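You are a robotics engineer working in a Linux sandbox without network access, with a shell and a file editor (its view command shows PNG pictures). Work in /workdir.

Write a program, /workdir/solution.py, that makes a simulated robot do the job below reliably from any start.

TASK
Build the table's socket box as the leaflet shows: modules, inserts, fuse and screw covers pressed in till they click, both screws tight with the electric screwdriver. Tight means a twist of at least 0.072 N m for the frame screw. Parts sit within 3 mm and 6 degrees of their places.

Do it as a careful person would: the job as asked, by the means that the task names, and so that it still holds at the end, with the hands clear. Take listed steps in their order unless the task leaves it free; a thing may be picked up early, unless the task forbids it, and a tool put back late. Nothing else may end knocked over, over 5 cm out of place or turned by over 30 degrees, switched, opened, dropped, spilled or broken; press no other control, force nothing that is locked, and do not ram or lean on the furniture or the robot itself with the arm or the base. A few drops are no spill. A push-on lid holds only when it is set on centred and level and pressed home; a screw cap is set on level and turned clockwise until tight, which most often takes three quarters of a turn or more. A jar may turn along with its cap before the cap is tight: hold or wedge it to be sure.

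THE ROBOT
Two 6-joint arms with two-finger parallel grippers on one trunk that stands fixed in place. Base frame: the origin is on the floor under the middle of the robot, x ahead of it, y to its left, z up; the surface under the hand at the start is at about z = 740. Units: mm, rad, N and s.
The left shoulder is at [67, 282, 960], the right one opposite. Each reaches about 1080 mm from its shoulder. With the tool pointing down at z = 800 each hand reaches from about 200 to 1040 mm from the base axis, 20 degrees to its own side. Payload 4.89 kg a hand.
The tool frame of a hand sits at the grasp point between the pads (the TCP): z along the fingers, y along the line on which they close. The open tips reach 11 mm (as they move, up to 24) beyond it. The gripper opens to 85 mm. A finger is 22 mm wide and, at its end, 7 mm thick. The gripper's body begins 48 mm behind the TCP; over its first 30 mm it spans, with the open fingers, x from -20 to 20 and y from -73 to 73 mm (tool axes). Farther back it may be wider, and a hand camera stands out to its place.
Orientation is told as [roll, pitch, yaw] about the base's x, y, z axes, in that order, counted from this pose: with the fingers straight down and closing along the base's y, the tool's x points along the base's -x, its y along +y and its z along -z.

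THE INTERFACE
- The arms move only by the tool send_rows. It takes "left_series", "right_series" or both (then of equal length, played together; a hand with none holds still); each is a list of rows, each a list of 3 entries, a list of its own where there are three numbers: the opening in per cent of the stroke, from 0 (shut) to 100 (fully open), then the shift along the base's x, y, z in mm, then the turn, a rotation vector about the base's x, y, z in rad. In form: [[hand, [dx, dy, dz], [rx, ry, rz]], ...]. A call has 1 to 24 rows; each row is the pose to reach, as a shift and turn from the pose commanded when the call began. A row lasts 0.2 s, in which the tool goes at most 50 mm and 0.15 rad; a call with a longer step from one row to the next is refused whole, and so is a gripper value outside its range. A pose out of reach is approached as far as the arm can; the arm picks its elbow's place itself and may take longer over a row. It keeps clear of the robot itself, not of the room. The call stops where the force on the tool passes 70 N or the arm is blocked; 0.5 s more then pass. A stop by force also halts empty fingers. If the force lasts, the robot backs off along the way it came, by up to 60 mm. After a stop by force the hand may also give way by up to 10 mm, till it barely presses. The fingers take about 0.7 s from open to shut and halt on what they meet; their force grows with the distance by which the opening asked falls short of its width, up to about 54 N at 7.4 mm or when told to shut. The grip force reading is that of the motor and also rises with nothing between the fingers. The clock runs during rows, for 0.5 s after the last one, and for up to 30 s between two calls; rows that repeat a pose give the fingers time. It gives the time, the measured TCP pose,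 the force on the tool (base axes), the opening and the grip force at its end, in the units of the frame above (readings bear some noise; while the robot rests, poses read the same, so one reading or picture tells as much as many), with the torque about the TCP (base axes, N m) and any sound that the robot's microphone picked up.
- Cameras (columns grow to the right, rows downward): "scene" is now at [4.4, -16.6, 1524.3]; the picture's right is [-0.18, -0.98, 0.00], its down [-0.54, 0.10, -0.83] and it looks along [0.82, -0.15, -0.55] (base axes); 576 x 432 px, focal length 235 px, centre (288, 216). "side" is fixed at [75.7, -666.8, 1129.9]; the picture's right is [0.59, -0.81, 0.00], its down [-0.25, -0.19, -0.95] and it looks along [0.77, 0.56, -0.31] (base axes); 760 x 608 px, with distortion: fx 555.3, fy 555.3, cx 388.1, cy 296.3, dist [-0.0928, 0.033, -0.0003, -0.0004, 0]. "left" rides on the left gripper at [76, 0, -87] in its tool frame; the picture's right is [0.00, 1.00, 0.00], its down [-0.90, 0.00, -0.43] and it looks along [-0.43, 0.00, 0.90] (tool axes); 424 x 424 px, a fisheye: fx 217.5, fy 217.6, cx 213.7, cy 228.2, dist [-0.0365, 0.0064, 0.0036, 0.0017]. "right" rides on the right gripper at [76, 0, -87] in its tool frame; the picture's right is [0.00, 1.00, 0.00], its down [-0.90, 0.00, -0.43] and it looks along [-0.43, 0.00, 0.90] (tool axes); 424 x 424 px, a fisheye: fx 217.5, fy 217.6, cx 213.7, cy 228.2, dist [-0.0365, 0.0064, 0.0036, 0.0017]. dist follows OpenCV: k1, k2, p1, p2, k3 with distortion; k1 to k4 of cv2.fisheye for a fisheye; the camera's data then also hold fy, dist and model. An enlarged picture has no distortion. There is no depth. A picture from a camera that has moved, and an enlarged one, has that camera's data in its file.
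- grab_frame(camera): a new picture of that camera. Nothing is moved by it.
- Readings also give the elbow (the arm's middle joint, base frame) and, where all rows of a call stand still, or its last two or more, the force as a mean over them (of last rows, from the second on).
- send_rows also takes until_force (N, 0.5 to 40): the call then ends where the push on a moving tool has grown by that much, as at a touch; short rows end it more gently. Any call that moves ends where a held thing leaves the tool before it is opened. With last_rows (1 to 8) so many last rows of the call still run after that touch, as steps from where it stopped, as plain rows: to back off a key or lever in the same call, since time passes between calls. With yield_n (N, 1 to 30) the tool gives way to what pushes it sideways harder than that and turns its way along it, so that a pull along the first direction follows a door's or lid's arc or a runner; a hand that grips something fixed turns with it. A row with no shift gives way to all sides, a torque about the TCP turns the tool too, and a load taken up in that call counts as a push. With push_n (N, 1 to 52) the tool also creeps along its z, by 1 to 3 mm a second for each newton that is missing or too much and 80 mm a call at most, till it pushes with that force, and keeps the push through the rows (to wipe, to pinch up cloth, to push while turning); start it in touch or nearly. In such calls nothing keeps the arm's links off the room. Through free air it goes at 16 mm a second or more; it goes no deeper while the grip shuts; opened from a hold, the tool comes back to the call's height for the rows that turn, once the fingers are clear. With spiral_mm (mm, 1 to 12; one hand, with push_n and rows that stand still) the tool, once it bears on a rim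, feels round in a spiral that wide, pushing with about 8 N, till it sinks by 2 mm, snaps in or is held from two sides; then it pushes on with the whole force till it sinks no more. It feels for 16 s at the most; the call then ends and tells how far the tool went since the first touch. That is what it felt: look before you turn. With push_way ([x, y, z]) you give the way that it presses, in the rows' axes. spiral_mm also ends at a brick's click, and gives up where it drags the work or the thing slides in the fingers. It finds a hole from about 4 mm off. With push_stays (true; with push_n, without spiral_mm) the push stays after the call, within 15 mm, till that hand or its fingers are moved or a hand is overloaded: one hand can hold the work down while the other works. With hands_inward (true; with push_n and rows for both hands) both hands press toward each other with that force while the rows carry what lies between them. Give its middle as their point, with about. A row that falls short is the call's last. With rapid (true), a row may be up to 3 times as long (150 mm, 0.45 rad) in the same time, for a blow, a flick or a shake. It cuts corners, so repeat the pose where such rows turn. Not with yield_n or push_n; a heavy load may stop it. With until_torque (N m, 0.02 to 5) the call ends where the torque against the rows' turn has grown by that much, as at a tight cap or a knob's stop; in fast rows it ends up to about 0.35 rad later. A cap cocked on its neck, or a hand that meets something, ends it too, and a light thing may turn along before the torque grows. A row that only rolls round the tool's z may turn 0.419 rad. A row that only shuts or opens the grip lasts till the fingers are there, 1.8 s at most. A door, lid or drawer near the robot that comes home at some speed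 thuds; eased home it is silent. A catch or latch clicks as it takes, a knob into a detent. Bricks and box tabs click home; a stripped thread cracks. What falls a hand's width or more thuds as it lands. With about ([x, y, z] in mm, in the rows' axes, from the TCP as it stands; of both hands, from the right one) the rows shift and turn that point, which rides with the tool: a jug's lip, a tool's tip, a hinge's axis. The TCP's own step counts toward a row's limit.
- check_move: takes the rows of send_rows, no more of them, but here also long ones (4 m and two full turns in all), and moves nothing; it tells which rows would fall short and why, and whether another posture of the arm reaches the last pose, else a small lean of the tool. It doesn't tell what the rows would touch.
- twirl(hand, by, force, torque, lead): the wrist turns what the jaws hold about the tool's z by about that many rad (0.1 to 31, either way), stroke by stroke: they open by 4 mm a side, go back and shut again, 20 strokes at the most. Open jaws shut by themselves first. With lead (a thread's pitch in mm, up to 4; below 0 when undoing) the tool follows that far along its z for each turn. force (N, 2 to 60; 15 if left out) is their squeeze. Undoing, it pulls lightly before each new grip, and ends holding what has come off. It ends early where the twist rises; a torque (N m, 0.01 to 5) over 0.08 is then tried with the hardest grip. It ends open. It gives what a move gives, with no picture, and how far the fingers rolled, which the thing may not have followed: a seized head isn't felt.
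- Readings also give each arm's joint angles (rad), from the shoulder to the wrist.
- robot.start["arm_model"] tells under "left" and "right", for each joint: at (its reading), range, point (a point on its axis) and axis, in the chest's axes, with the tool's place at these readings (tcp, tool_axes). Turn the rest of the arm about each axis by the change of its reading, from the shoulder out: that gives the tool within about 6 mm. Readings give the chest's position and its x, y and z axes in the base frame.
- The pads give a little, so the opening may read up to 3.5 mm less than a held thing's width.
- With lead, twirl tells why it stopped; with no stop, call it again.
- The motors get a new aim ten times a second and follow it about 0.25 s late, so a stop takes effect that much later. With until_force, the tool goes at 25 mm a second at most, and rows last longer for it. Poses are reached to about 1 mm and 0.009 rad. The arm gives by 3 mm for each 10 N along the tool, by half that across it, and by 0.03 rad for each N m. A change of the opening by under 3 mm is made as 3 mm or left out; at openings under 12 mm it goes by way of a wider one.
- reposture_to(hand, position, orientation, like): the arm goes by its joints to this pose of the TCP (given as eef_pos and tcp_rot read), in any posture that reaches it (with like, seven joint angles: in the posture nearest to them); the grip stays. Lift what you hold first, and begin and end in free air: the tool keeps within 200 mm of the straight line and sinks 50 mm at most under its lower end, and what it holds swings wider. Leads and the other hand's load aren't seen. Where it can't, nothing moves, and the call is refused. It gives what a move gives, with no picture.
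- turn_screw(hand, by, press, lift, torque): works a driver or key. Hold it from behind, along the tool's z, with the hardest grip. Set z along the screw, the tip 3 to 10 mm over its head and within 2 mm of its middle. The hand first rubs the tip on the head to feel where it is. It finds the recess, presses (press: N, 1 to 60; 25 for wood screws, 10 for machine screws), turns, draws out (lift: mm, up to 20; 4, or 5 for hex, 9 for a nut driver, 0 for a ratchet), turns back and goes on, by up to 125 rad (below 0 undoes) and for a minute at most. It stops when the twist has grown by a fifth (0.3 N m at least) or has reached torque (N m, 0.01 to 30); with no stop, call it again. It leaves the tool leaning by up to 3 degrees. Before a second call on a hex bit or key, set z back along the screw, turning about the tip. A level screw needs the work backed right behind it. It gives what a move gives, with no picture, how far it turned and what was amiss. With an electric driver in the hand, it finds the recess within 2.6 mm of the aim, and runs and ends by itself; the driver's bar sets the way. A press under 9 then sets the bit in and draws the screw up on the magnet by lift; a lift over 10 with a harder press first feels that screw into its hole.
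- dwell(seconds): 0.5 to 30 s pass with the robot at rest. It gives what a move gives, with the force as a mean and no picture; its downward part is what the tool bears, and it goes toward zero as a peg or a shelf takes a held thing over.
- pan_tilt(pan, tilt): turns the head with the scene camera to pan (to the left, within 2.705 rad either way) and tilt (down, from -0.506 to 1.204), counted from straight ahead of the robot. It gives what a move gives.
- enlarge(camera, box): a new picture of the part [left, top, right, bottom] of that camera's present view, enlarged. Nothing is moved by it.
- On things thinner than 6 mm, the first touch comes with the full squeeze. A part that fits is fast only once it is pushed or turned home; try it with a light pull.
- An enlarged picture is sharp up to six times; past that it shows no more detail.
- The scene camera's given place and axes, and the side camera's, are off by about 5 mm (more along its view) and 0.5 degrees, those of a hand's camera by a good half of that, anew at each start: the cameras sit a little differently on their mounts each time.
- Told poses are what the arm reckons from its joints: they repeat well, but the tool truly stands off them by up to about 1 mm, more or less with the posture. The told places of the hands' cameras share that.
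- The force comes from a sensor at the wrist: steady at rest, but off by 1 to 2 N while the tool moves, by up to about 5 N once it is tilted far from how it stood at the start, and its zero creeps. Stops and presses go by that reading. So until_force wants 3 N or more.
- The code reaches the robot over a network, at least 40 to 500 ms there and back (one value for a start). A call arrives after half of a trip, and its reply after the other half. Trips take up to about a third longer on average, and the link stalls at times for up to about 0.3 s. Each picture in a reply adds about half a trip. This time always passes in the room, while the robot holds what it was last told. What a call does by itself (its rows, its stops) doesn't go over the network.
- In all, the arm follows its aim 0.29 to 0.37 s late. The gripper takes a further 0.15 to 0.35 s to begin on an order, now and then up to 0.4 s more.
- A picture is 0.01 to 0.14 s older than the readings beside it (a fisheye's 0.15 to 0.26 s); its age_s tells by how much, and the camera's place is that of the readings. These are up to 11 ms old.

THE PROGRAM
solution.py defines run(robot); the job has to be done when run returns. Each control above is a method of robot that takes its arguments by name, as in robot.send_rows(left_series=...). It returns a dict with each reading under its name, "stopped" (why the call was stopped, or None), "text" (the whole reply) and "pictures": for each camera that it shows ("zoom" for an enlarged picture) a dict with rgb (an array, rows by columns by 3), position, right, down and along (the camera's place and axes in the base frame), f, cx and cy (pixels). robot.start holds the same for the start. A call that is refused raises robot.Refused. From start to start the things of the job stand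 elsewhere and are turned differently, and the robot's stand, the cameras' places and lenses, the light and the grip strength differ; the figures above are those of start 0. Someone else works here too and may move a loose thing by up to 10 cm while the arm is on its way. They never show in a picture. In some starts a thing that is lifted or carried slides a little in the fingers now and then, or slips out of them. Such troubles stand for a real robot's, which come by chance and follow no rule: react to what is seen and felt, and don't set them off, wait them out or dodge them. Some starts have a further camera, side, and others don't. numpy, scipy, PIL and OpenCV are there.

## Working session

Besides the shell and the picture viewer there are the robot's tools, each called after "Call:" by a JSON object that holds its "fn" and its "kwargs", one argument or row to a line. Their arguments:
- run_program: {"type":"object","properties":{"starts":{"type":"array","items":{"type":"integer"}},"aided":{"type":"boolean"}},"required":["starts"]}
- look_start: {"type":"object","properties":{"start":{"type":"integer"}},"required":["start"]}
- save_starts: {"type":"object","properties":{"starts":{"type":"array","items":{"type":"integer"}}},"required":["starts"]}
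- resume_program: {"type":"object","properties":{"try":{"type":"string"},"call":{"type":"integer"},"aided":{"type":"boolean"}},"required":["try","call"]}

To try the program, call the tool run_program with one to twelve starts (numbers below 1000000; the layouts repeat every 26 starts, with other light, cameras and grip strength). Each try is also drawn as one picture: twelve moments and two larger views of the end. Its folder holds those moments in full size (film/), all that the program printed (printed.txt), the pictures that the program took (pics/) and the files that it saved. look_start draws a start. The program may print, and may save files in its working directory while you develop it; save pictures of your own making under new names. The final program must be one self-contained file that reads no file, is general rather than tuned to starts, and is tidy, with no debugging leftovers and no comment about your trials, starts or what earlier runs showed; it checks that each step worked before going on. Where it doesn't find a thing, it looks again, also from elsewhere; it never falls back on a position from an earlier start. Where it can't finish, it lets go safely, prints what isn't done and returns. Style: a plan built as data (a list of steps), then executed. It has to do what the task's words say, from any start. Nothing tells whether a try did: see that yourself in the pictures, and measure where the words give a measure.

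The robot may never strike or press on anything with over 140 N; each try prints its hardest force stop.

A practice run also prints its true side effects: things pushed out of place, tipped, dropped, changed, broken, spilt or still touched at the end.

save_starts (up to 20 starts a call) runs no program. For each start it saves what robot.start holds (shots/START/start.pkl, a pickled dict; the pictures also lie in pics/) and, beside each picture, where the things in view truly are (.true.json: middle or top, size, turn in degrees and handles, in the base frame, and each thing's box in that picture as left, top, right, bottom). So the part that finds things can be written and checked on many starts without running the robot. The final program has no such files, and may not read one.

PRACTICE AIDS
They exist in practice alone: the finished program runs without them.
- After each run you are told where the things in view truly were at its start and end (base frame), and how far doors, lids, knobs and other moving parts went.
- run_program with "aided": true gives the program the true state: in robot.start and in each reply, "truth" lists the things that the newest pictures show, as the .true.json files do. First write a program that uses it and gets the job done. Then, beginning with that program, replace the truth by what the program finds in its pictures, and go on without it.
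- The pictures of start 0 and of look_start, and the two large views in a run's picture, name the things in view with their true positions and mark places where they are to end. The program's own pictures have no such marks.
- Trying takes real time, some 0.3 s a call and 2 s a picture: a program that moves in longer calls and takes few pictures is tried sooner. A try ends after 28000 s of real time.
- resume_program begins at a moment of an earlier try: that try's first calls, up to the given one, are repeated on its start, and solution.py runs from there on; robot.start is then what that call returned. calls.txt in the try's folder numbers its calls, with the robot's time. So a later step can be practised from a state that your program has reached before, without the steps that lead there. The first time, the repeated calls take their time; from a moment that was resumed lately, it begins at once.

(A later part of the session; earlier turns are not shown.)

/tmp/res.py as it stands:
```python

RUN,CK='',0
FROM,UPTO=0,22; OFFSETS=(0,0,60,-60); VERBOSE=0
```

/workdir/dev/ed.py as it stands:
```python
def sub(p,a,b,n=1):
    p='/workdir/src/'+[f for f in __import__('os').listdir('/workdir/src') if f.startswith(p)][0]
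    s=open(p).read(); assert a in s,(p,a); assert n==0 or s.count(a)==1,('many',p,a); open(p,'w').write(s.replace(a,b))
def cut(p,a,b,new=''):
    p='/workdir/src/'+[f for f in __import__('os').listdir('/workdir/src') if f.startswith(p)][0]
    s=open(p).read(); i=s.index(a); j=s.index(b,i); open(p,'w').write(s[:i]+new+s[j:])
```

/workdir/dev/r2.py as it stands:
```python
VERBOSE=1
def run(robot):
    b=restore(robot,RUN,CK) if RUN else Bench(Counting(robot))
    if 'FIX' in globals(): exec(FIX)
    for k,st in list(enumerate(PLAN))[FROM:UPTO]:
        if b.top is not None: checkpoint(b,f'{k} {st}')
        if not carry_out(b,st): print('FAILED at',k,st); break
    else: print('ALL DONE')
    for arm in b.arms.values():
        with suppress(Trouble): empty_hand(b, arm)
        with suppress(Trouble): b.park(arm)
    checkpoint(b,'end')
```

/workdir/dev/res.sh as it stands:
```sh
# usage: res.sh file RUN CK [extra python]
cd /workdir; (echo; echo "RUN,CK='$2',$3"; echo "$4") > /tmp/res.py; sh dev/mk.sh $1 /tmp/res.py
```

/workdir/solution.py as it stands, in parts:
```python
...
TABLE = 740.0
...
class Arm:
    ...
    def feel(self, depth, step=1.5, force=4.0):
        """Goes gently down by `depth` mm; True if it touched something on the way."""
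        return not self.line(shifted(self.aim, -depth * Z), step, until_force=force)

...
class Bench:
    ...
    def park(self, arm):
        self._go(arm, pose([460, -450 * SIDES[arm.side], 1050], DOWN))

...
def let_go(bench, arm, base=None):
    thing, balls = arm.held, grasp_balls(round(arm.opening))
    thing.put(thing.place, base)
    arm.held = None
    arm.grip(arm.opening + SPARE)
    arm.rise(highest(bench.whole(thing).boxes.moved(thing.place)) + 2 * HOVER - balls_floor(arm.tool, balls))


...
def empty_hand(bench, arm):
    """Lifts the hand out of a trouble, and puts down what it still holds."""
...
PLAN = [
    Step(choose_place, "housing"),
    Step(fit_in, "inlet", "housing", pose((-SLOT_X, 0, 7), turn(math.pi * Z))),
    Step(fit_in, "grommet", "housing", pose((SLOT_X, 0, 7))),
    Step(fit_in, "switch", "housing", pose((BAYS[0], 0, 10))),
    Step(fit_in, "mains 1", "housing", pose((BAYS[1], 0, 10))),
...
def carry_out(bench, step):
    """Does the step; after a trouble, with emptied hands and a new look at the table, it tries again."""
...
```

```bash
cd /workdir; cat src/60_grasp.py
```

```text
# ----------------------------------------------------------------------------
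# Choosing grasps. A part that can't be taken straight to its place is set down
# on the way, turned over or within the other arm's reach, and is taken anew
# ----------------------------------------------------------------------------

SPARE = 8.0         # how much wider than a part the fingers open to take it or to let it go
REGRASP_COST, FITTING_CARE = 1.2, 2.0


@dataclass
class Grasps:
    """Many grasps of one part: the tool's poses in the part's frame, the widths, and how poor each is."""
    tools: np.ndarray
    widths: np.ndarray
    costs: np.ndarray

    def __getitem__(self, which):
        return Grasps(self.tools[which], self.widths[which], self.costs[which])


@lru_cache(None)
def grasp_balls(width):
    return np.vstack([hand_balls(width + SPARE), hand_balls(width)[:28]])


@lru_cache(None)
def grasps_of(kind):
    """All grasps of a part. A long one that is held near an end is best held with the camera over that end."""
    rows = []
    for hold in kind.holds:
        face = np.array(list(itertools.product(*(np.arange(a, b + 0.5) for a, b in zip(hold.low, hold.high)))))
        middle, square = face.mean(0), np.cross(hold.closing, X if hold.closing[1] else Y)
        for sign, angle in itertools.product((1, -1), np.radians(np.arange(0, 360, 15))):
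            axes = tool_axes(sign * hold.closing, turn(angle * hold.closing) @ square)
            across, _, along = ((face - middle) @ axes).T
            tips = along.min() + np.arange(1, 36, 0.5)
            for aside in (0, -3.5, 3.5, -7, 7):
                beyond = np.hypot(np.maximum(np.abs(across - aside) - 7, 0), np.maximum(along - tips[:, None] + 4, 0))
                shares = (beyond < 3.6).sum(1) / hold.area
                for share in (share for share in (0.65, 0.82, 1.0) if share <= shares.max()):
                    reach = tips[np.argmax(shares >= share)] - tip_length(hold.width)
                    rows.append((pose(middle + axes @ (aside, 0, reach), axes), hold.width,
                                 hold.cost + 2 * (1 - share) ** 2 + 0.01 * abs(aside) + (axes[0, 0] * middle[0] < -20)))
    grasps = Grasps(*map(np.array, zip(*rows)))
    room = [(kind.shape.boxes.distance(apply(tool, balls[:, :3])) - balls[:, 3]).min()
            for tool, balls in zip(grasps.tools, (hand_balls(width + SPARE) for width in grasps.widths))]
    return grasps[np.array(room) > 1.5]


def pose_costs(side, tools, balls, boxes, care=1.0):
    """How awkward each tool pose is: leaning, far off, near other things; infinite if it won't do."""
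    costs, lean = np.full(tools.shape[:-2], np.inf), np.arccos(-tools[..., 2, 2].clip(-1, 1))
    fair = (lean < 1.1) & (np.abs(tools[..., 2, 1]) < 0.2)
    fair[fair] = Posture(side, shifted(tools[fair], 35 * Z)).ok
    room = clearance(side, tools[fair], balls, boxes.grown(1.0))
    posture = Posture(side, shifted(tools[fair], 35 * Z))
    limits = np.maximum(posture.stretch - MAX_STRETCH + 10, 0) / 5 + np.maximum(np.abs(posture.roll) - MAX_ROLL + 0.15, 0) * 12
    glance = np.maximum(0.75 - tools[fair][:, 2, :3] @ (0.6, 0, -0.8), 0)
    costs[fair] = np.where(room > 0.4, care * (0.5 * lean[fair] ** 2 + 2 * glance ** 2) + 0.6 / (room.clip(0, 15) + 1)
                           + 0.3 * (np.maximum(posture.stretch - 770, 0) / 38) ** 2 + limits
                           + 0.02 * np.abs(posture.roll) + 2 * np.abs(tools[fair][:, 2, 1]), np.inf)
    return costs


def grasp_costs(side, places, grasps, boxes, care=1.0):
    """The cost of each grasp (last index) on a part at each of the places."""
    costs = np.empty(places.shape[:-2] + grasps.widths.shape)
    for width in np.unique(grasps.widths):
        which = grasps.widths == width
        tools = places[..., None, :, :] @ grasps.tools[which]
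        costs[..., which] = pose_costs(side, tools, grasp_balls(width), boxes, care)
    return costs


@dataclass
class Move:
    """One arm takes a part from the source to the target, which is its goal or a stop on the way."""
    side: str
    grasp: Grasps
    source: np.ndarray
    target: np.ndarray
    arrives: bool
    cost: float


def laid_along(thing, rests, yaws):
    """The axes of the thing in these ways of lying, turned by these angles from its heading."""
    way = thing.place[:3, int(abs(thing.place[2, 0]) > 0.7)]
    return [turn((math.atan2(way[1], way[0]) + yaw) * Z) @ rest for rest in rests for yaw in yaws]


def free_places(top, kind, ways, boxes):
    """Where a thing can lie on the table with these axes, and how much room it has there."""
    cells = np.stack(np.meshgrid(*map(np.arange, top.CELLS), indexing="ij"), -1)
    ground = np.dstack([top.ORIGIN + top.CELL * cells, np.full(top.CELLS, TABLE + 5)])
    room = np.minimum(boxes.distance(ground), top.inland(ground))
    spots = ground[55:240:8, 160:600:8].reshape(-1, 3)
    places = np.array([pose(spots + (kind.height(axes) - 5) * Z, axes) for axes in ways])
    corners = kind.shape.boxes.corners().reshape(-1, 3)
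    bulk = Boxes.between(corners.min(0), corners.max(0)).points(24)
    under = (apply(places, bulk)[..., :2] - top.ORIGIN) / top.CELL
    return places, look_up(room[None], 0, under[..., ::-1]).min(-1)


def better_rests(thing):
    """The ways in which the thing may be set down, so that it is no farther from upright than now."""
    rests = thing.kind.rests[:3]
    return [rest for rest in rests if rest is rests[0] or rest[2, 2] > max(thing.place[2, 2] - 0.8, -0.5)]


def stops_on_the_way(bench, thing):
    """Poses in which the part may be set down: the roomiest in each square of the table."""
    ways = laid_along(thing, better_rests(thing), np.arange(12) * math.tau / 12)
    places, room = free_places(bench.top, thing.kind, ways, bench.boxes(thing))
    squares = (places[0, :, :2, 3] // (90, 110)) @ (100, 1)
    stops = []
    for square, (turned, free) in itertools.product(set(squares), zip(places, room)):
        free = np.where(squares == square, free, 0)
        stops += [turned[free.argmax()]] if free.max() > 12 else []
    return np.reshape(stops, (-1, 4, 4))


def nearest_stop(bench, arm, rank=0):
    """Where the arm can set down what it holds with the least effort; with a rank, the place that comes after so many."""
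    thing = arm.held
    stops = (stops_on_the_way(bench, thing)[:, None] @ thing.kind.alike()).reshape(-1, 4, 4)
    tools = stops @ inverse(thing.seat)
    costs = (pose_costs(arm.side, shifted(tools, 3 * Z), grasp_balls(round(arm.opening)), bench.boxes(thing))
             + np.linalg.norm(tools[:, :3, 3] - arm.tool[:3, 3], axis=1) / 1000)
    for _ in range(rank if costs.size else 0):
        costs += 2 * (np.linalg.norm((stops - stops[costs.argmin()])[:, :2, 3], axis=1) < 90)
    if not np.isfinite(costs.min(initial=np.inf)):
        raise Trouble(f"there is no place to set the {thing.name} down")
    return stops[costs.argmin()]


def best_of_each(costs, grasps):
    """The best grasp from each of the best directions."""
    order = [k for k in np.argsort(costs) if np.isfinite(costs[k])]
    _, first = np.unique(grasps.tools[order, :3, :3].round(2).reshape(-1, 9) + 0.0, axis=0, return_index=True)
    return np.array(order, int)[np.sort(first)[:14]]


def repeats(thing, tools):
    """The cost of going for the thing once more in a way that has been tried."""
    return sum(0.6 * (np.abs(tools - tool)[..., :3, :].max(-2) < (0.2, 0.2, 0.2, 40)).all(-1) for tool in thing.tried)


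def plan_move(bench, thing, goal, fall=0.0, halt=False):
    """The first of the moves that bring the thing to its goal, or None.

    At a stop on the way, the thing may be let go `fall` mm over the table. With `halt`, it must make a stop.
    """
    kind, boxes, grasps = thing.kind, bench.boxes(thing), grasps_of(thing.kind)
    sources, goals = thing.place @ thing.alike(), goal @ thing.alike()
    taking = np.array([grasp_costs(side, sources, grasps, boxes) + grasps.costs for side in SIDES])
    taking += repeats(thing, sources[:, None] @ grasps.tools)
    giving = np.array([grasp_costs(side, goals, grasps, boxes, FITTING_CARE) + grasps.costs for side in SIDES])
    direct = giving.min(1)
    onward = direct.copy()      # for each arm and grasp, the cost from having the part in hand to the end
    if halt or (taking.min(1) + direct).min() > REGRASP_COST + 0.5:
        stops, lifts = stops_on_the_way(bench, thing), sorted({0, fall})
        bare = np.array([[pose([700, -400, TABLE + kind.height(rest) + lift], turn(yaw * Z) @ rest) for yaw in (0, 1.6, 3.1, 4.7)]
                         for rest in better_rests(thing) for lift in lifts])
        stages = [taking.min((0, 1)), *(grasp_costs("right", bare, grasps, Boxes()).min(1) + grasps.costs), direct.min(0)]
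        few = np.unique(np.concatenate([best_of_each(a + b, grasps) for a, b in itertools.combinations(stages, 2)]))
        costs = np.array([[grasp_costs(side, shifted(stops, lift * Z), grasps[few], boxes.grown(2)) + grasps.costs[few]
                           for side in SIDES] for lift in lifts])
        stops, resuming, halting = shifted(stops, fall * Z), costs[0], costs[-1]
        detour = sum(np.linalg.norm(stops[:, :3, 3] - end[:3, 3], axis=1) for end in (thing.place, goal)) / 3000
        for _ in range(3 if halting.size else 0):
            from_stop = (resuming + onward[:, None, few]).min((0, 2)) + detour + REGRASP_COST
            by_stop = halting + from_stop[:, None]
            onward[:, few] = np.minimum(direct[:, few], by_stop.min(1))
        if halt and halting.size:
            onward[:], onward[:, few] = np.inf, by_stop.min(1)
    total = taking.min(1) + onward
    if not np.isfinite(total.min()):
        return None
    arm, k = np.unravel_index(total.argmin(), total.shape)
    arrives = onward[arm, k] == direct[arm, k]
    target = goals[giving[arm, :, k].argmin()] if arrives else stops[by_stop[arm, :, few.searchsorted(k)].argmin()]
    return Move(list(SIDES)[arm], grasps[k], sources[taking[arm, :, k].argmin()], target, arrives, total.min())
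```

```bash
cd /workdir; sed -n 1,250p src/70_skills.py
```

```text
# ----------------------------------------------------------------------------
# Handling: taking things, setting them down and lining them up
# ----------------------------------------------------------------------------

HOVER = 6.0     # how high a part waits over its place while the camera lines it up


def highest(boxes):
    return boxes.corners()[..., 2].max()


def grips(opening, width):
    """Whether the fingers have shut on something of this width."""
    return abs(opening + 0.3 - width) < 1.2 + 0.02 * width


def photos_of(arm, thing, point, radius):
    """Pictures of a thing at the hand: of what lies round this point of it, or if it is large, of all that shows."""
    if thing.kind.shape.size < 100:
        return [arm.photo(point_of(thing.place, point), radius)]
    return [arm.photo(point_of(arm.tool, (x, 0, 25)), 70) for x in (0, 85)]


def take(bench, thing, move):
    """Takes the thing in the planned grasp and lifts it clear."""
    arm, grasp, shape = bench.arms[move.side], move.grasp, thing.kind.shape
    thing.put(move.source, thing.base)
    tool = thing.place @ grasp.tools
    thing.tried.append(tool)
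    hover = highest(bench.whole(thing).boxes.moved(thing.place)) + HOVER - balls_floor(tool, grasp_balls(grasp.widths))
    bench.spread(arm, grasp.widths + SPARE)
    bench.travel(arm, shifted(tool, hover * Z))
    bench.confirm(thing, photos_of(arm, thing, shape.middle, shape.size / 2 + 8))
    tool = thing.place @ grasp.tools
    arm.reach(shifted(tool, hover * Z))
    floor = balls_floor(tool, hand_balls(grasp.widths + SPARE)) - TABLE
    met = arm.touch(hover + (floor + 6) * (floor < 5), force=4)
    note(f"  take: touched {met and round(met + floor - tool[2, 3], 1)} floor {floor:.1f} force {arm.force.round(0)}", 2)
    if floor < 5 and met and abs(met + floor - tool[2, 3]) < 2:     # so near the table, its touch tells the height best
        thing.put(shifted(thing.place, (met + floor - tool[2, 3]) * Z))
        arm.reach(thing.place @ grasp.tools)
    elif met or floor < 5:
        raise Trouble(f"the fingers did not get down to the {thing.name}")
    width = arm.grip(0)
    note(f"  take: width {width:.1f} force {arm.force.round(0)} seat {(inverse(arm.tool) @ thing.place - inverse(grasp.tools))[:3, 3].round(1)}", 2)
    if not grips(width, grasp.widths):
        thing.upset = True
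        arm.grip(grasp.widths + SPARE)
        raise Trouble(f"the fingers missed the {thing.name}")
    lift = 10 + (thing.kind.sink if thing.base else 0)
    thing.base, thing.seat, arm.held = arm, inverse(grasp.tools), thing
    arm.rise(lift, 5)


def see_held(bench, arm, pictures):
    """Finds how the held thing sits between the fingers, in which it may have slid."""
    thing = arm.held
    shape, views, before = bench.whole(thing), [View(picture, bench.boxes(thing)) for picture in pictures], thing.place
    place, support = locate_held(shape, before, views)
    note(f"  #{shot(f'held {thing.name} {support:.2f}', views[-1], shape, before, place)} held {support:.2f} {((place - before)[:3, 3] @ arm.tool[:3, :3]).round(1)} {np.degrees(turn_vector(place[:3, :3] @ before[:3, :3].T) @ arm.tool[:3, 1]):.1f} {true_of(arm, thing, place)}", 1 + (support > thing.kind.seen + 0.1 and gap(place, before)[0] < 1.5))
    if support < thing.kind.seen - 0.15:
        raise Trouble(f"the {thing.name} does not show between the fingers")
    thing.put(place, arm)


def let_go(bench, arm, base=None):
    thing, balls = arm.held, grasp_balls(round(arm.opening))
    thing.put(thing.place, base)
    arm.held = None
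    arm.grip(arm.opening + SPARE)
    arm.rise(highest(bench.whole(thing).boxes.moved(thing.place)) + 2 * HOVER - balls_floor(arm.tool, balls))


def set_down(bench, arm, target):
    """Stands the held thing on the table."""
    thing, over, shape = arm.held, shifted(target, 10 * Z), arm.held.kind.shape
    bench.travel(arm, over @ inverse(thing.seat))
    with suppress(Trouble):
        see_held(bench, arm, photos_of(arm, thing, shape.middle, shape.size / 2 + 10))
    arm.reach(over @ inverse(thing.seat), 5)
    touched = arm.feel(20, 1.2)
    note(f"  set down {touched} {thing.place[2, 3] - target[2, 3]:.1f}", 2)
    if not touched:
        raise Trouble(f"the {thing.name} did not come down on the table")
    let_go(bench, arm)
    thing.put(thing.kind.rested(thing.place))


def shove(bench, thing):
    """Pushes a thing that lies too near others out into the open, with the shut fingers; False if none gets behind it."""
    boxes, balls, body = bench.boxes(thing), hand_balls(0), thing.kind.shape.boxes.moved(thing.place).points(8)
    middle, slack, best = body.mean(0), 3 + 3 * thing.upset, (np.inf, None)
    for way in heading(np.radians(np.arange(0, 360, 15))):
        path = np.arange(0, 200, 10)[:, None] * way
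        passing = boxes.distance(body + path[:, None]).min(1)
        path = path[np.minimum.accumulate(passing) > min(passing[0], 3) - 1.5]
        room = np.minimum(boxes.distance(middle + path + 20 * Z), bench.top.inland(middle + path))
        steps = np.argmax(room - 0.15 * path @ way - 999 * (path @ way < 15))
        axes = leanings()[np.abs(np.sin(2 * np.arccos((leanings()[:, :, 1] @ way).clip(-1, 1)))) < 0.1]
        hands = balls[:, :3] @ axes.swapaxes(1, 2)
        floors = (hands[..., 2] - balls[:, 3]).min(1)
        low = hands[..., 2] - balls[:, 3] - floors[:, None] < body[:, 2].max() - TABLE
        back = np.where(low, hands @ way + balls[:, 3], -99).max(1) + ((middle - body) @ way).max() + slack
        aside = np.cross(way, Z)
        tools = pose(middle * (1, 1, 0) + (TABLE + 1.5 - floors)[:, None] * Z - back[:, None] * way
                     - (tip_length(0) * axes[:, :, 2] @ aside)[:, None] * aside, axes)
        for side in SIDES if steps > 1 else ():
            costs = pose_costs(side, shifted(tools, path[:steps + 1, None]), balls, boxes).max(0)
            costs += (0.15 * path[steps] @ way - room[steps]) / 20
            best = min(best, (costs.min(), (side, tools[costs.argmin()], path[steps])), key=lambda pair: pair[0])
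    if best[1] is None:
        return False
    side, tool, shift = best[1]
    note(f"shove {thing.name} {side} {shift.round(0)} cost {best[0]:.2f}")
    arm, hover = bench.arms[side], body[:, 2].max() - TABLE + HOVER
    bench.spread(arm, 0)
    bench.travel(arm, shifted(tool, hover * Z))
    if arm.touch(hover + 8, force=4) is None or arm.tool[2, 3] > tool[2, 3] + 1:
        raise Trouble(f"the fingers did not get down beside the {thing.name}")
    arm.rise(1)
    arm.line(shifted(arm.aim, shift + slack * unit(shift)), 5, until_force=10)
    thing.put(shifted(thing.place, (arm.tool - tool)[:3, 3] * (1, 1, 0) - slack * unit(shift)))
    thing.upset, thing.last = True, None
    arm.reach(shifted(arm.aim, -3 * unit(shift)))
    arm.rise(hover + HOVER)
    return True


def fetch(bench, thing, goal):
    """Gets the thing into a hand that can bring it to the goal; gives that arm and the goal for it."""
    if isinstance(thing.base, Arm):
        return thing.base, goal
    for attempt in range(6):
        known = thing.base is not None or bench.inspect(thing)
        halt = thing.upset and attempt == 0 and thing.place[2, 2] < 0.9      # out in the open, it can be seen better
        move = known and (plan_move(bench, thing, goal, 0, halt) or plan_move(bench, thing, goal, 6))
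        if not move:
            if not shove(bench, thing):
                make_room(bench, thing)
            continue
        note(f"{thing.name}: {describe(move)}")
        arm = bench.arms[move.side]
        take(bench, thing, move)
        if move.arrives:
            return arm, move.target
        set_down(bench, arm, move.target)
    raise Trouble(f"the {thing.name} can't be brought to its place")


def stretch_for(thing, places):
    """How far an arm has to stretch for the farthest part of the thing, at each of these places."""
    points = np.abs(apply(places, thing.kind.shape.boxes.points(40))[..., :2])
    return np.linalg.norm(points - np.abs(ARM_BASE[:2]), axis=-1).max(-1)


def relocate(bench, thing, limit=900, kept=Boxes()):
    """Sets the thing down in a roomy place within this stretch, clear of what is kept; False if that can't be done.

    Small things make way for a large one.
    """
    shape, ways = thing.kind.shape, laid_along(thing, thing.kind.rests[:1], np.arange(-2, 3) * 0.1)
    small = [other for other in bench.movable() if other.kind.shape.size < 100 < shape.size]
    places, room = free_places(bench.top, thing.kind, ways, bench.boxes(thing, *small) + kept)
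    crowding = [shape.boxes.distance(point_of(inverse(places), other.place[:3, 3])) < other.kind.shape.size / 2 + 15
                for other in small]
    spare = limit - stretch_for(thing, places)
    costs = (np.maximum(70 - spare, 0) + 2 * np.maximum(35 - room, 0) + np.where((room < 10) | (spare < 15), np.inf, 0)
             + 40 * sum(crowding) + 0.3 * np.linalg.norm((places - thing.place)[..., :3, 3], axis=-1))
    best = np.unravel_index(costs.argmin(), costs.shape)
    note(f"relocate {thing.name} {stretch_for(thing, thing.place):.0f} > {stretch_for(thing, places[best]):.0f} at {places[best][:2, 3]} cost {costs.min():.0f} {[other.name for other, where in zip(small, crowding) if where[best]]}")
    possible = np.isfinite(costs[best]) and all(relocate(bench, other, kept=shape.boxes.moved(places[best]))
                                                for other, where in zip(small, crowding) if where[best])
    if not (possible and plan_move(bench, thing, places[best])):
        return False
    set_down(bench, *fetch(bench, thing, places[best]))
    return True


def make_room(bench, thing):
    """Takes away the nearest thing that keeps the hands from this one."""
    body = thing.kind.shape.boxes.moved(thing.place)
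    distances = {other: other.kind.shape.boxes.moved(other.place).distance(body.points()).min()
                 for other in bench.movable() if other is not thing}
    near = [other for other in sorted(distances, key=distances.get) if distances[other] < 50]
    if not any(relocate(bench, other, kept=body.grown(40)) for other in near):
        raise Trouble(f"no hand gets at the {thing.name}")


def bring_near(bench, thing, limit):
    """Stands the thing upright where no arm has to stretch farther than the limit for it, unless it stands so."""
    if not bench.inspect(thing) or stretch_for(thing, thing.place) > limit or thing.place[2, 2] < 0.9:
        relocate(bench, thing, limit)
        if not bench.inspect(thing) or thing.place[2, 2] < 0.9:
            raise Trouble(f"the {thing.name} does not stand upright")


def choose_place(bench, housing):
    bring_near(bench, housing, 965)


def line_up(bench, arm, base, seat):
    """Holds the thing at this seat on the base, by what the hand's camera shows of both."""
    thing, root, shape = arm.held, base.root, arm.held.kind.shape
    bench.travel(arm, base.place @ seat @ inverse(thing.seat))
    for _ in range(4):
        pictures = photos_of(arm, thing, -thing.kind.height(UPRIGHT) * Z, shape.size / 2 + 22)
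        see_held(bench, arm, pictures)
        if np.mean(View(pictures[0], bench.boxes(thing)).tells(shape, thing.place) or 1) < 0.45:
            thing.upset = True
            raise Trouble(f"the {thing.name} is held the wrong way round")
        bench.confirm(root, pictures, 4.0)
        if base is not root:
            sights = [(View(pictures[0], bench.boxes(base)), bench.whole(base))]
            place, support = fit(sights, base.place, firmness(Z, 0.3, 0.5 / base.kind.shape.size, 0.05, 0.001), (5, 3, 2))
            note(f"  base {support:.2f} {(place - base.place)[:3, 3].round(1)}", 2)
            base.put(place, base.base)
        distance, angle = gap(base.place @ seat, thing.place)
        note(f"  line up {(base.place @ seat - thing.place)[:3, 3].round(2)} {angle:.3f}", 2)
        arm.reach(base.place @ seat @ inverse(thing.seat))
        if distance < 1.5 and angle < 0.02:
            return


def aim_bit(bench, arm, base, seat):
    """Holds the driver at this seat on the base. Its body hides the bit from the hand's camera,
    so a touch beside the place tells the bit's height, and the head's camera the rest."""
    driver, root, ground, target = arm.held, base.root, base.base or base, base.place @ seat
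    aside = math.copysign(13, (inverse(ground.place) @ target)[0, 3]) * ground.place[:3, 0]
    bench.travel(arm, shifted(target, aside + HOVER * Z) @ inverse(driver.seat))
    if arm.touch(35) is None:
        raise Trouble(f"the bit does not meet the {ground.name}")
    error = highest(ground.kind.shape.boxes.moved(ground.place)) - driver.place[2, 3]
    note(f"  bit height {error:.1f}")
    driver.put(shifted(driver.place, error * Z), arm)
    arm.reach(shifted(target, aside) @ inverse(driver.seat))
    arm.reach(target @ inverse(driver.seat))
    picture = bench.head.photo(target[:3, 3] + 20 * Z, arm)
    view = View(picture, bench.boxes(root))
    place, score = locate(bench.whole(root), root.place, [view], 24, 0.02, lift=0.1)
    note(f"  #{shot(f'head {root.name} {score:.2f}', view, bench.whole(root), root.place, place)} head {root.name} {score:.2f} {(place - root.place)[:3, 3].round(1)}", 1 + (score > 0.6))
    picture.place = shifted(picture.place, (target - place @ inverse(root.place) @ target)[:3, 3])
    place, support = locate(driver.kind.shape, driver.place, [View(picture)], 10, 0, lift=0.1)
    note(f"  #{shot(f'head driver {support:.2f}', View(picture), driver.kind.shape, driver.place, place)} head driver {support:.2f} {(place - driver.place)[:3, 3].round(1)} {(1000 * turn_vector(place[:3, :3] @ driver.place[:3, :3].T)).round(0)}", 1)
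    if min(score, support) > 0.5:       # else the arm is in the view, and the bit has to feel its way
        driver.put(shifted(driver.place, (place - driver.place)[:3, 3]), arm)
        arm.reach(target @ inverse(driver.seat))
```

```bash
cd /workdir; sed -n 251,500p src/70_skills.py
```

```text
# ----------------------------------------------------------------------------
# Assembling: putting parts in, pressing them home and driving the screws
# ----------------------------------------------------------------------------

def put_in(bench, thing, base, seat):
    """Puts the thing into its place on the base, as far as it goes lightly."""
    kind = thing.kind
    if thing.base is base:
        return
    goal = shifted(base.place @ seat, (kind.sink - kind.guided) * Z)
    arm, target = fetch(bench, thing, goal)
    seat = seat @ inverse(goal) @ target
    (aim_bit if thing.name == "driver" else line_up)(bench, arm, base, shifted(seat, (kind.sink + HOVER) * Z))

    def sunk():
        return kind.sink - (inverse(base.place @ seat) @ thing.place)[2, 3]

    depths = np.arange(1, kind.sink - sunk() + 2, 0.5)
    room = clearance(arm.side, shifted(arm.tool, -depths[:, None] * Z), grasp_balls(round(arm.opening)), bench.boxes(thing))
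    deepest = sunk() + depths[np.argmax(np.append(room, 0) < 1) - 1]
    arm.heard = ""
    touched = arm.feel(deepest - sunk())
    note(f"  in: touched {touched} sunk {sunk():.1f} of {deepest:.1f} force {arm.force.round(0)} {arm.heard}")
    stalls = 0
    while sunk() < max(0.6 * kind.guided - 1.5, kind.guided - 7):
        if stalls == 2:
            raise Trouble(f"the {thing.name} does not go in")
        before = arm.tool
        arm.push(8, **({"spiral_mm": 3} if stalls else {}))
        stalls += before[2, 3] - arm.tool[2, 3] < 1
        note(f"  push {stalls}: sunk {sunk():.1f} moved {(arm.tool - before)[:3, 3].round(1)} {(arm.stopped or '')[30:60]} {arm.heard}")
    thing.clicked = "snap" in arm.heard
    standing = shifted(seat, (kind.sink - sunk()) * Z)
    base.root.put(shifted(base.root.place, (thing.place - base.place @ standing)[:3, 3] * (1, 1, 0)))
    let_go(bench, arm, base)
    thing.seat = standing if kind.tops else seat


def finger_on(bench, thing, point):
    """An arm and its pose for pressing with the finger tips on this point of the thing."""
    balls, axes = hand_balls(thing.kind.pressing), thing.place[:3, :3] @ leanings()
    tips = balls[:28, :3] @ axes.swapaxes(1, 2)
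    low = tips[..., 2] < tips[..., 2].min(1, keepdims=True) + 0.5
    touch = (tips * low[..., None]).sum(1) / low.sum(1)[:, None] - 1.5 * Z
    tools = pose(point_of(thing.place, point) - touch, axes)
    square = np.abs(leanings()[:, :2, 1]).max(1) > 0.99
    costs = {arm: pose_costs(side, shifted(tools, 2.5 * Z), balls, bench.boxes(), 2) + np.where(square, 0, np.inf)
             + 0.1 * (arm.aim[0, 3] < 500) + 0.05 * np.abs(Posture(side, tools).roll - Posture(side, arm.aim).roll)
             for side, arm in bench.arms.items()}
    arm = min(costs, key=lambda arm: costs[arm].min())
    if not np.isfinite(costs[arm].min()):
        raise Trouble(f"no finger gets to the {thing.name}")
    return arm, tools[costs[arm].argmin()]


def press(bench, thing, seat):
    """Presses the thing home with the finger tips, ever harder, till it clicks or is down."""
    kind, standing = thing.kind, thing.seat[2, 3] - seat[2, 3]
    home = shifted(thing.seat, -standing * Z)
    for point in kind.tops:
        thing.seat = home
        arm, tool = finger_on(bench, thing, point)
        thing.seat = shifted(home, standing * Z)
        over = highest(kind.shape.boxes.moved(thing.place)) + HOVER - point_of(thing.base.place @ home, point)[2]
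        bench.spread(arm, kind.pressing)
        bench.travel(arm, shifted(tool, over * Z))
        arm.heard = ""
        touched = arm.feel(over + 6)
        height = first = arm.tool[2, 3] - tool[2, 3]
        for force in (20, 30, 40, 52) if touched else ():
            arm.push(force)
            height = arm.tool[2, 3] - tool[2, 3]
            thing.clicked |= "snap" in arm.heard
            if height < 1.5 and (thing.clicked or not kind.clicks):
                break
        note(f"  press {arm.side} lean {np.degrees(np.arccos(-tool[2, 2])):.0f}: first {first:.1f}, at {touched and force} N {height:.1f} {arm.force.round(0)} {arm.heard}")
        arm.reach(shifted(tool, over * Z))
        if not touched:
            thing.lose()
            raise Trouble(f"the {thing.name} is not in its place")
        if height > 2.2 or kind.clicks and not thing.clicked:
            raise Trouble(f"the {thing.name} does not go home")
    thing.seat = home


def fit_in(bench, thing, base, seat):
    put_in(bench, thing, base, seat)
    press(bench, thing, seat)


def nip(bench, insert):
    """Takes an insert that lies loose in a pocket by its top edge, with the finger tips on the carrier's face.

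    Gives the arm, and how far the insert stood out of the pocket.
    """
    carrier, options = insert.base, []
    spot, rim = insert.seat[:3, 3] * (1, 1, 0), carrier.kind.tops[0]
    for side, hold, sign in itertools.product(SIDES, insert.kind.holds[:2], (1, -1)):
        seat = pose(spot + rim + tip_length(hold.width) * Z, tool_axes(sign * hold.closing, -Z))
        cost = pose_costs(side, shifted(carrier.place @ seat, 3 * Z)[None], grasp_balls(hold.width), bench.boxes(insert))[0]
        options.append((cost + 0.2 * hold.closing[0] + 0.2 * (bench.arms[side].aim[0, 3] < 500), side, hold.width, seat))
    cost, side, width, seat = min(options, key=lambda option: option[0])
    if not np.isfinite(cost):
        raise Trouble(f"no hand gets at the {insert.name}")
    arm, over = bench.arms[side], insert.seat[2, 3] + insert.kind.tops[0][2] - rim[2] + HOVER
    bench.spread(arm, 0)
    bench.travel(arm, shifted(carrier.place @ seat, over * Z))
    insert.seat = pose(spot + rim + CATCH * Z - insert.kind.tops[0], insert.seat[:3, :3])
    bench.confirm(carrier, photos_of(arm, carrier, rim, 40))
    for _ in range(3):
        levels = []
        for opening in (0, width + 5):
            arm.reach(shifted(carrier.place @ seat, over * Z))
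            arm.grip(opening)
            levels.append((arm.touch(over + 5, 1.0) or np.nan) - tip_length(arm.opening))
        height, over = levels[0] - levels[1], CATCH + HOVER
        note(f"  nip {side} w{width} stands {height:.2f} face {levels[1] - point_of(carrier.place, rim)[2]:.1f}")
        if not height > 1.5:
            insert.lose()
            raise Trouble(f"the {insert.name} is not in the {carrier.name}")
        if grips(arm.grip(0), width):
            insert.put(arm.tool @ inverse(seat) @ shifted(insert.seat, (height - CATCH) * Z), arm)
            arm.held = insert
            if arm.line(shifted(arm.aim, (insert.kind.sink + HOVER) * Z), 4) and grips(arm.opening, width):
                return arm, height
            insert.base, insert.seat, arm.held = carrier, pose(spot + rim + CATCH * Z - insert.kind.tops[0]), None
            arm.grip(width + 5)
    raise Trouble(f"the {insert.name} does not come out of the {carrier.name}")


def find_left_pocket(bench, carrier):
    """Tells the carrier's pockets apart, which look alike: an insert comes to rest higher in its own, on the catch."""
    insert = bench[LEFT_INSERTS[carrier.name]]
    if insert.base is not carrier:
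        bring_near(bench, carrier, 905)
    put_in(bench, insert, carrier, pose((-POCKET_X, 0, 12)))
    arm, height = nip(bench, insert)
    carrier.put(carrier.place @ carrier.kind.alike()[int(height < CATCH)])
    carrier.keyed = 0.2 < abs(height - CATCH) < 1.5
    set_down(bench, arm, nearest_stop(bench, arm))
    if not carrier.keyed:
        raise Trouble(f"the pockets of the {carrier.name} can't be told apart")


def fit_carrier(bench, carrier, base, seat):
    if not carrier.keyed:
        find_left_pocket(bench, carrier)
    fit_in(bench, carrier, base, seat)


# Where the bit feels for a screw's recess; the head's camera tells least about the way ahead.
SEARCH = sorted(itertools.product(range(-6, 7, 2), (-3, -1.5, 0, 1.5, 3), [0]), key=lambda v: math.hypot(v[0], 1.8 * v[1]))[:25]


def driver_over(screw):
    """The driver's poses over the screw's head, at every heading."""
    return pose(point_of(screw.place, (0, 0, 9.5 + HOVER))) @ screw.kind.alike()


def take_driver(bench, driver):
    """Takes the driver from its stand, in a grasp with which the arm gets to both screws."""
    grasps, boxes = grasps_of(driver.kind), bench.boxes(driver)
    stages = [driver.place[None], shifted(driver.place, driver.kind.sink * Z)[None]]
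    stages += [driver_over(bench[name]) for name in ("screw 1", "screw 2")]
    costs = {side: 4 * grasps.costs + repeats(driver, driver.place @ grasps.tools)
             + sum(grasp_costs(side, places, grasps, boxes).min(0) for places in stages) for side in SIDES}
    side = min(costs, key=lambda side: costs[side].min())
    if not np.isfinite(costs[side].min()):
        raise Trouble("no arm gets both to the driver and to the screws")
    move = Move(side, grasps[costs[side].argmin()], driver.place, driver.place, True, costs[side].min())
    note(f"driver: {describe(move)}")
    take(bench, driver, move)


def draw_out(arm, free_force, free_torque):
    """Lifts the bit out of a screw. The twist that is left clamps it there, so the hand yields to that while it pulls lightly."""
    lowest = arm.tool[2, 3]
    for k in range(30):
        pull, twist = (free_force - arm.force)[2], (arm.torque - free_torque)[2]
        note(f"    draw {arm.tool[2, 3] - lowest:.1f} pull {pull:.1f} twist {twist:.2f}", 2)
        if arm.tool[2, 3] > lowest + RECESS and pull < 2.5:
            return
        lift, spin = np.clip(0.45 * (4.5 + k / 10 - pull), -1, 5), np.clip(0.025 * twist, -0.008, 0.008)
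        arm.line(twisted(arm.aim, np.concatenate([lift * Z, spin * Z]), arm.aim[:3, 3]))
    raise Trouble("the bit sticks in the screw")


def tighten(bench, screw, base, seat):
    """Presses the driver's bit into the screw. That starts the motor, and its clutch clicks once the screw is tight."""
    driver = bench["driver"]
    if not isinstance(driver.base, Arm):
        take_driver(bench, driver)
    arm, places = driver.base, driver_over(screw)
    tools = places @ inverse(driver.seat)
    costs = (pose_costs(arm.side, tools, grasp_balls(round(arm.opening)), bench.boxes(driver))
             + 0.1 * np.abs(Posture(arm.side, tools).roll - Posture(arm.side, arm.aim).roll))
    hover = inverse(screw.place) @ places[costs.argmin()]
    aim_bit(bench, arm, screw, hover)
    aimed, head = arm.aim, point_of(screw.place, (0, 0, 9.5))[2]
    for nudge in SEARCH:
        arm.reach(shifted(aimed, nudge))
        arm.heard, free = "", (arm.force, arm.torque)
        at = (driver.place - screw.place)[:2, 3]
        arm.touch(HOVER + 13, 0.8)
        depth = head - driver.place[2, 3]
        for k in range(5 if 1 < depth < 7.3 else 0):
            arm.push(12, rows=8)
            if "click" in arm.heard:
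                break
        height = driver.place[2, 3] - point_of(base.place @ seat, (0, 0, 9.5 - RECESS))[2]
        note(f"  tighten nudge {nudge} at {at.round(1)} depth {depth:.1f} height {height:.1f} {arm.heard} {arm.force}")
        draw_out(arm, *free)
        arm.reach(shifted(aimed, nudge))
        if "click" in arm.heard and abs(height) < 2.5:
            screw.seat = shifted(screw.seat, (seat - screw.seat)[2, 3] * Z)
            return
    raise Trouble(f"the {screw.name} does not tighten")


def empty_hand(bench, arm):
    """Lifts the hand out of a trouble, and puts down what it still holds."""
    for rank in range(4):
        thing = arm.held
        if thing and arm.grip(0) < min(hold.width for hold in thing.kind.holds) / 2:
            arm.held = None
            thing.lose()
        with suppress(Trouble):
            arm.rise(30 if arm.tool[2, 3] < TABLE + 150 else 0)
            if arm.held is bench["driver"]:
                put_in(bench, arm.held, bench["stand"], DRIVER_SEAT)
            elif arm.held:
                set_down(bench, arm, nearest_stop(bench, arm, rank))
        if not arm.held:
            return
    raise Trouble(f"the {arm.held.name} can't be put down")
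```

```bash
cd /workdir; cat > /tmp/e.py <<'EOF'
exec(open('/workdir/dev/ed.py').read())
sub('80', '''def run(robot):
    bench, steps = Bench(robot), list(PLAN)
    while steps and carry_out(bench, steps[0]):
        steps.pop(0)
    for arm in bench.arms.values():
        with suppress(Trouble):
            empty_hand(bench, arm)
        with suppress(Trouble):
            bench.park(arm)
''', '''def withdraw(bench, arm):
    """Takes the hand away, empty. What can't be put in a proper place is lowered till it bears, and let go there."""
    with suppress(Trouble):
        empty_hand(bench, arm)
    with suppress(Trouble):
        if arm.held:
            arm.feel(arm.tool[2, 3] - TABLE, 3)
            let_go(bench, arm)
        bench.park(arm)


def run(robot):
    bench, steps = Bench(robot), list(PLAN)
    while steps and carry_out(bench, steps[0]):
        steps.pop(0)
    for arm in bench.arms.values():
        withdraw(bench, arm)
''')
EOF
python3 /tmp/e.py; python3 - <<'EOF'
import re
p='/workdir/dev/r2.py'
s=open(p).read()
s=s.replace('''        with suppress(Trouble): empty_hand(b, arm)
        with suppress(Trouble): b.park(arm)
''','''        withdraw(b, arm)
''')
open(p,'w').write(s)
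EOF
cat dev/r2.py; cat dev/t9.py; sh dev/res.sh dev/r2.py '' 0 "FROM,UPTO=0,22; OFFSETS=(0,0,60,-60); VERBOSE=0"; python3 -c "import ast;ast.parse(open('/workdir/solution.py').read())"; ls shots | head -50; df -h /workdir | tail -1
```

```text
VERBOSE=1
def run(robot):
    b=restore(robot,RUN,CK) if RUN else Bench(Counting(robot))
    if 'FIX' in globals(): exec(FIX)
    for k,st in list(enumerate(PLAN))[FROM:UPTO]:
        if b.top is not None: checkpoint(b,f'{k} {st}')
        if not carry_out(b,st): print('FAILED at',k,st); break
    else: print('ALL DONE')
    for arm in b.arms.values():
        withdraw(b, arm)
    checkpoint(b,'end')
__name__='x'
exec(open('/workdir/dev/sim.py').read())
for s in [int(a) for a in sys.argv[1:]]:
    t0=time.time(); b=offline(s,True); T=[true_pose(t) for t in truths(s)]; out=[]
    for n,t in b.things.items():
        if t.seat is None: out.append(n+' NONE'); continue
        e=[np.linalg.norm((t.place-Q)[:2,3]) for m,Q in T if m==n.rstrip(' 12')]
        if e and min(e)>2.5 and (n[:3] not in('scr','cov') or min(e)<20): out.append(f'{n} {min(e):.0f}')
    print(s,round(time.time()-t0),out,flush=True)
0
1
10
11
12
13
14
15
16
17
18
19
2
20
21
22
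23
24
25
3
4
5
6
7
8
9
/dev/vda        252G  6.4G   75G   8% /
```

```bash
cd /workdir; cat src/30_shapes.py
```

```text
# ----------------------------------------------------------------------------
# Shapes: the edges, colours and bulk of things, in their own frames
# ----------------------------------------------------------------------------

class Boxes:
    """Solid boxes, which block the view and the way."""

    def __init__(self, poses=(), halves=()):
        self.poses, self.halves = np.reshape(poses, (-1, 4, 4)), np.reshape(halves, (-1, 3))

    @staticmethod
    def between(low, high, axes=None):
        box = Boxes(pose(np.add(low, high) / 2), np.abs(np.subtract(high, low)) / 2)
        return box.moved(pose(axes=axes))

    def __add__(self, other):
        return Boxes(np.concatenate([self.poses, other.poses]), np.concatenate([self.halves, other.halves]))

    def moved(self, t):
        return Boxes(t @ self.poses, self.halves)

    def grown(self, by):
        return Boxes(self.poses, np.maximum(self.halves + by, 0.01))

    def corners(self):
        signs = np.array(list(itertools.product((-1, 1), repeat=3)))
        return apply(self.poses, self.halves[:, None] * signs)

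    def points(self, spacing=16.0):
        """Points throughout the boxes, their corners among them."""
        grids = [itertools.product(*(np.linspace(-h, h, 2 + int(2 * h / spacing)) for h in half)) for half in self.halves]
        return np.vstack([apply(box, list(points)) for box, points in zip(self.poses, grids)])

    def near(self, points, distance):
        """Those boxes that may come within this distance of the points."""
        points, corners = np.reshape(points, (-1, 3)), self.corners()
        keep = ((corners.min(1) < points.max(0) + distance) & (corners.max(1) > points.min(0) - distance)).all(1)
        return Boxes(self.poses[keep], self.halves[keep])

    def distance(self, points, limit=70.0):
        """From each point to the nearest box, up to the limit; below zero inside one."""
        flat = points.reshape(-1, 3)
        least = np.array(np.broadcast_to(limit, points.shape[:-1]), float).ravel()
        close, corners = np.arange(len(flat)), self.corners()
        for k in np.argsort(-corners[..., 2].max(1)):
            low, high, box = corners[k].min(0), corners[k].max(0), self.poses[k]
            some = close = close[flat[close, 2] - least[close] < high[2]]
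            for axis in (1, 0):
                some = some[np.abs(flat[some, axis] - box[axis, 3]) < (high - low)[axis] / 2 + least[some]]
            beyond = np.abs((flat[some] - box[:3, 3]) @ box[:3, :3]) - self.halves[k]
            outside = np.linalg.norm(np.maximum(beyond, 0), axis=1)
            least[some] = np.minimum(least[some], outside + np.minimum(beyond.max(1), 0))
        return least.reshape(points.shape[:-1])

    def hide(self, points, eye):
        """Which of the points are hidden from the eye."""
        if not len(self.poses) or not len(points):
            return np.zeros(len(points), bool)
        back = inverse(self.poses)
        start = apply(back, points)
        rays = point_of(back, eye)[:, None] - start
        rays = np.where(np.abs(rays) < 1e-9, 1e-9, rays)
        middle, spread = -start / rays, self.halves[:, None] / np.abs(rays)
        enter, leave = (middle - spread).max(-1), (middle + spread).min(-1)
        return ((enter < leave) & (leave > 0) & (enter < 1)).any(0)


def rectangle(half_x, half_y, x=0.0, y=0.0):
    return np.array([(-half_x, -half_y), (half_x, -half_y), (half_x, half_y), (-half_x, half_y)]) + (x, y)


def circle(radius, x=0.0, y=0.0):
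    """A polygon whose sides touch the circle at their middles."""
    corners = heading(np.arange(24) * math.tau / 24)[:, :2]
    return corners * radius / math.cos(math.pi / 24) + (x, y)


def within(outline, point, margin):
    return cv2.pointPolygonTest(np.float32(outline), (float(point[0]), float(point[1])), True) > margin


class Shape:
    """A thing as the camera and the fingers meet it.

    edges: rows of the centre of the rounding (3), the direction (3), the normals of the two
    faces (3 each), the rounding's radius, and how clear the edge is when both faces show.
    spots: rows of a point on the surface (3) and its normal (3); colours: what each looks like.
    tells: the point, normal and colour of those spots that show which way round it lies.
    """

    def __init__(self, spacing):
        self.spacing = spacing
        self.edges, self.spots, self.colours = np.zeros((0, 14)), np.zeros((0, 6)), np.zeros(0, "U12")
        self.boxes, self.tells = Boxes(), []

    @property
    def middle(self):
        return (self.edges[:, :3].min(0) + self.edges[:, :3].max(0)) / 2

    @property
    def size(self):
        return np.linalg.norm(np.ptp(self.edges[:, :3], axis=0))

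    def edge(self, a, b, first, second, rounding=0.0, crease=None, inset=0.0):
        a, b, first, second = (np.asarray(v, float) for v in (a, b, first, second))
        length, way = np.linalg.norm(b - a) - 2 * inset, unit(b - a)
        count = np.clip(round(length / self.spacing), 1, 32)        # long edges must not outweigh the others
        start = a + inset * way - rounding * (first + second) / (1 + first @ second)
        crease = 1 / (1 + 3 * rounding ** 2) if crease is None else crease
        rows = [[*(start + way * length * (k + 0.5) / count), *way, *first, *second, rounding, crease]
                for k in range(count)]
        self.edges = np.vstack([self.edges, rows])
        return self

    def spot(self, point, normal, colour):
        self.spots = np.vstack([self.spots, [*point, *normal]])
        self.colours = np.append(self.colours, colour)
        return self

    def tell(self, point, normal, colour):
        self.tells.append((np.array(point, float), normal, colour))
        return self

    @staticmethod
    def sides(outline, z):
        corners = np.column_stack([outline, np.full(len(outline), z)])
        return [(a, b, unit(np.cross(b - a, Z))) for a, b in zip(corners, np.roll(corners, -1, 0))]

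    def rim(self, outline, z, up=1, outward=1, rounding=0.0):
        """The edge round a level face, or (outward -1) round a hole or (0) a print on it."""
        for a, b, normal in self.sides(outline, z):
            self.edge(a, b, up * Z, outward * normal if outward else up * Z, rounding,
                      inset=0 if len(outline) > 20 else rounding + 0.3)
        return self

    def face(self, outline, z, colour, up=1, margin=1.0):
        low, high = outline.min(0) + 1.5 * margin, outline.max(0) - 1.5 * margin
        counts = np.maximum(((high - low) / (2 * self.spacing)).round().astype(int) + 1, 2)
        for point in itertools.product(*map(np.linspace, low, high, counts)):
            if within(outline, point, margin / 2):
                self.spot((*point, z), up * Z, colour)
        return self

    def walls(self, outline, low, high, colour, rounding=0.0):
        sides = self.sides(outline, 0)
        for (a, b, normal), (_, _, following) in zip(sides, sides[1:] + sides[:1]):
            if np.cross(normal, following)[2] > 0:
                self.edge(b + low * Z, b + high * Z, normal, following, rounding, inset=rounding + 0.3)
            count = max(1, round(np.linalg.norm(b - a) / (4 * self.spacing)))
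            for k, level in itertools.product(range(count if colour else 0), (0.3, 0.7)):
                self.spot(a + (b - a) * (k + 0.5) / count + (low + level * (high - low)) * Z, normal, colour)
        return self

    def prism(self, outline, low, high, colour, rounding=0.0):
        self.rim(outline, high, 1, 1, rounding).rim(outline, low, -1, 1, rounding)
        self.face(outline, high, colour).face(outline, low, colour, -1)
        return self.walls(outline, low, high, colour, rounding)

    def solid(self, low, high, axes=None):
        self.boxes += Boxes.between(low, high, axes)
        return self

    def block(self, half_x, half_y, low, high, colour, rounding=0.0):
        self.prism(rectangle(half_x, half_y), low, high, colour, rounding)
        return self.solid((-half_x, -half_y, low), (half_x, half_y, high))

    def turned(self, profile, colour):
        """A body of revolution about z; the profile gives (radius, z) from the bottom up."""
        profile = np.array(profile, float)
        normals = unit(np.diff(profile, axis=0)[:, ::-1] * (1, -1))
        for (radius, z), below, above in zip(profile[1:], normals, normals[1:]):
            bend = below[0] * above[1] - below[1] * above[0]
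            for a, b, out in self.sides(circle(radius), z) if bend > 0 else ():
                self.edge(a, b, below[0] * out + below[1] * Z, above[0] * out + above[1] * Z, crease=bend ** 4)
        for (radius, low), (upper, high), normal in zip(profile, profile[1:], normals):
            count = round(math.hypot(upper - radius, high - low) / (2 * self.spacing))
            for k, out in itertools.product((np.arange(count) + 0.5) / max(count, 1), heading(np.arange(10) * 0.628)):
                self.spot((radius + k * (upper - radius)) * out + (low + k * (high - low)) * Z,
                          normal[0] * out + normal[1] * Z, colour)
            for angle in np.arange(4) * math.pi / 2 if radius == upper else ():
                first, second = heading(angle), heading(angle + math.pi / 2)
                corner = radius * (first + second)
                self.edge(corner + low * Z, corner + high * Z, first, second, radius, crease=0, inset=0.2)
                self.solid((-0.92 * radius, -0.38 * radius, low), (0.92 * radius, 0.38 * radius, high),
                           turn(angle / 2 * Z))
        return self

    def blank(self, outline, z):
        """Leaves open what this part of the top face looks like."""
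        keep = [normal_z < 0.9 or abs(height - z) > 4 or not within(outline, (x, y), -1)
                for x, y, height, _, _, normal_z in self.spots]
        self.spots, self.colours = self.spots[keep], self.colours[keep]
        return self

    def mark(self, outline, z, colour=None, hole=False):
        """A print on the top face, or a hole in it."""
        self.blank(outline, z).rim(outline, z, outward=-1 if hole else 0)
        return self.face(outline, z, colour) if colour else self

    def add(self, other, place):
        """Takes in another shape, which stands at this place."""
        for name in ("edges", "spots"):
            rows = getattr(other, name).copy()
            for first in range(0, min(12, rows.shape[1]), 3):
                rows[:, first:first + 3] = rows[:, first:first + 3] @ place[:3, :3].T
            rows[:, :3] += place[:3, 3]
            setattr(self, name, np.vstack([getattr(self, name), rows]))
        self.colours = np.concatenate([self.colours, other.colours])
        self.boxes += other.boxes.moved(place)
        return self
```

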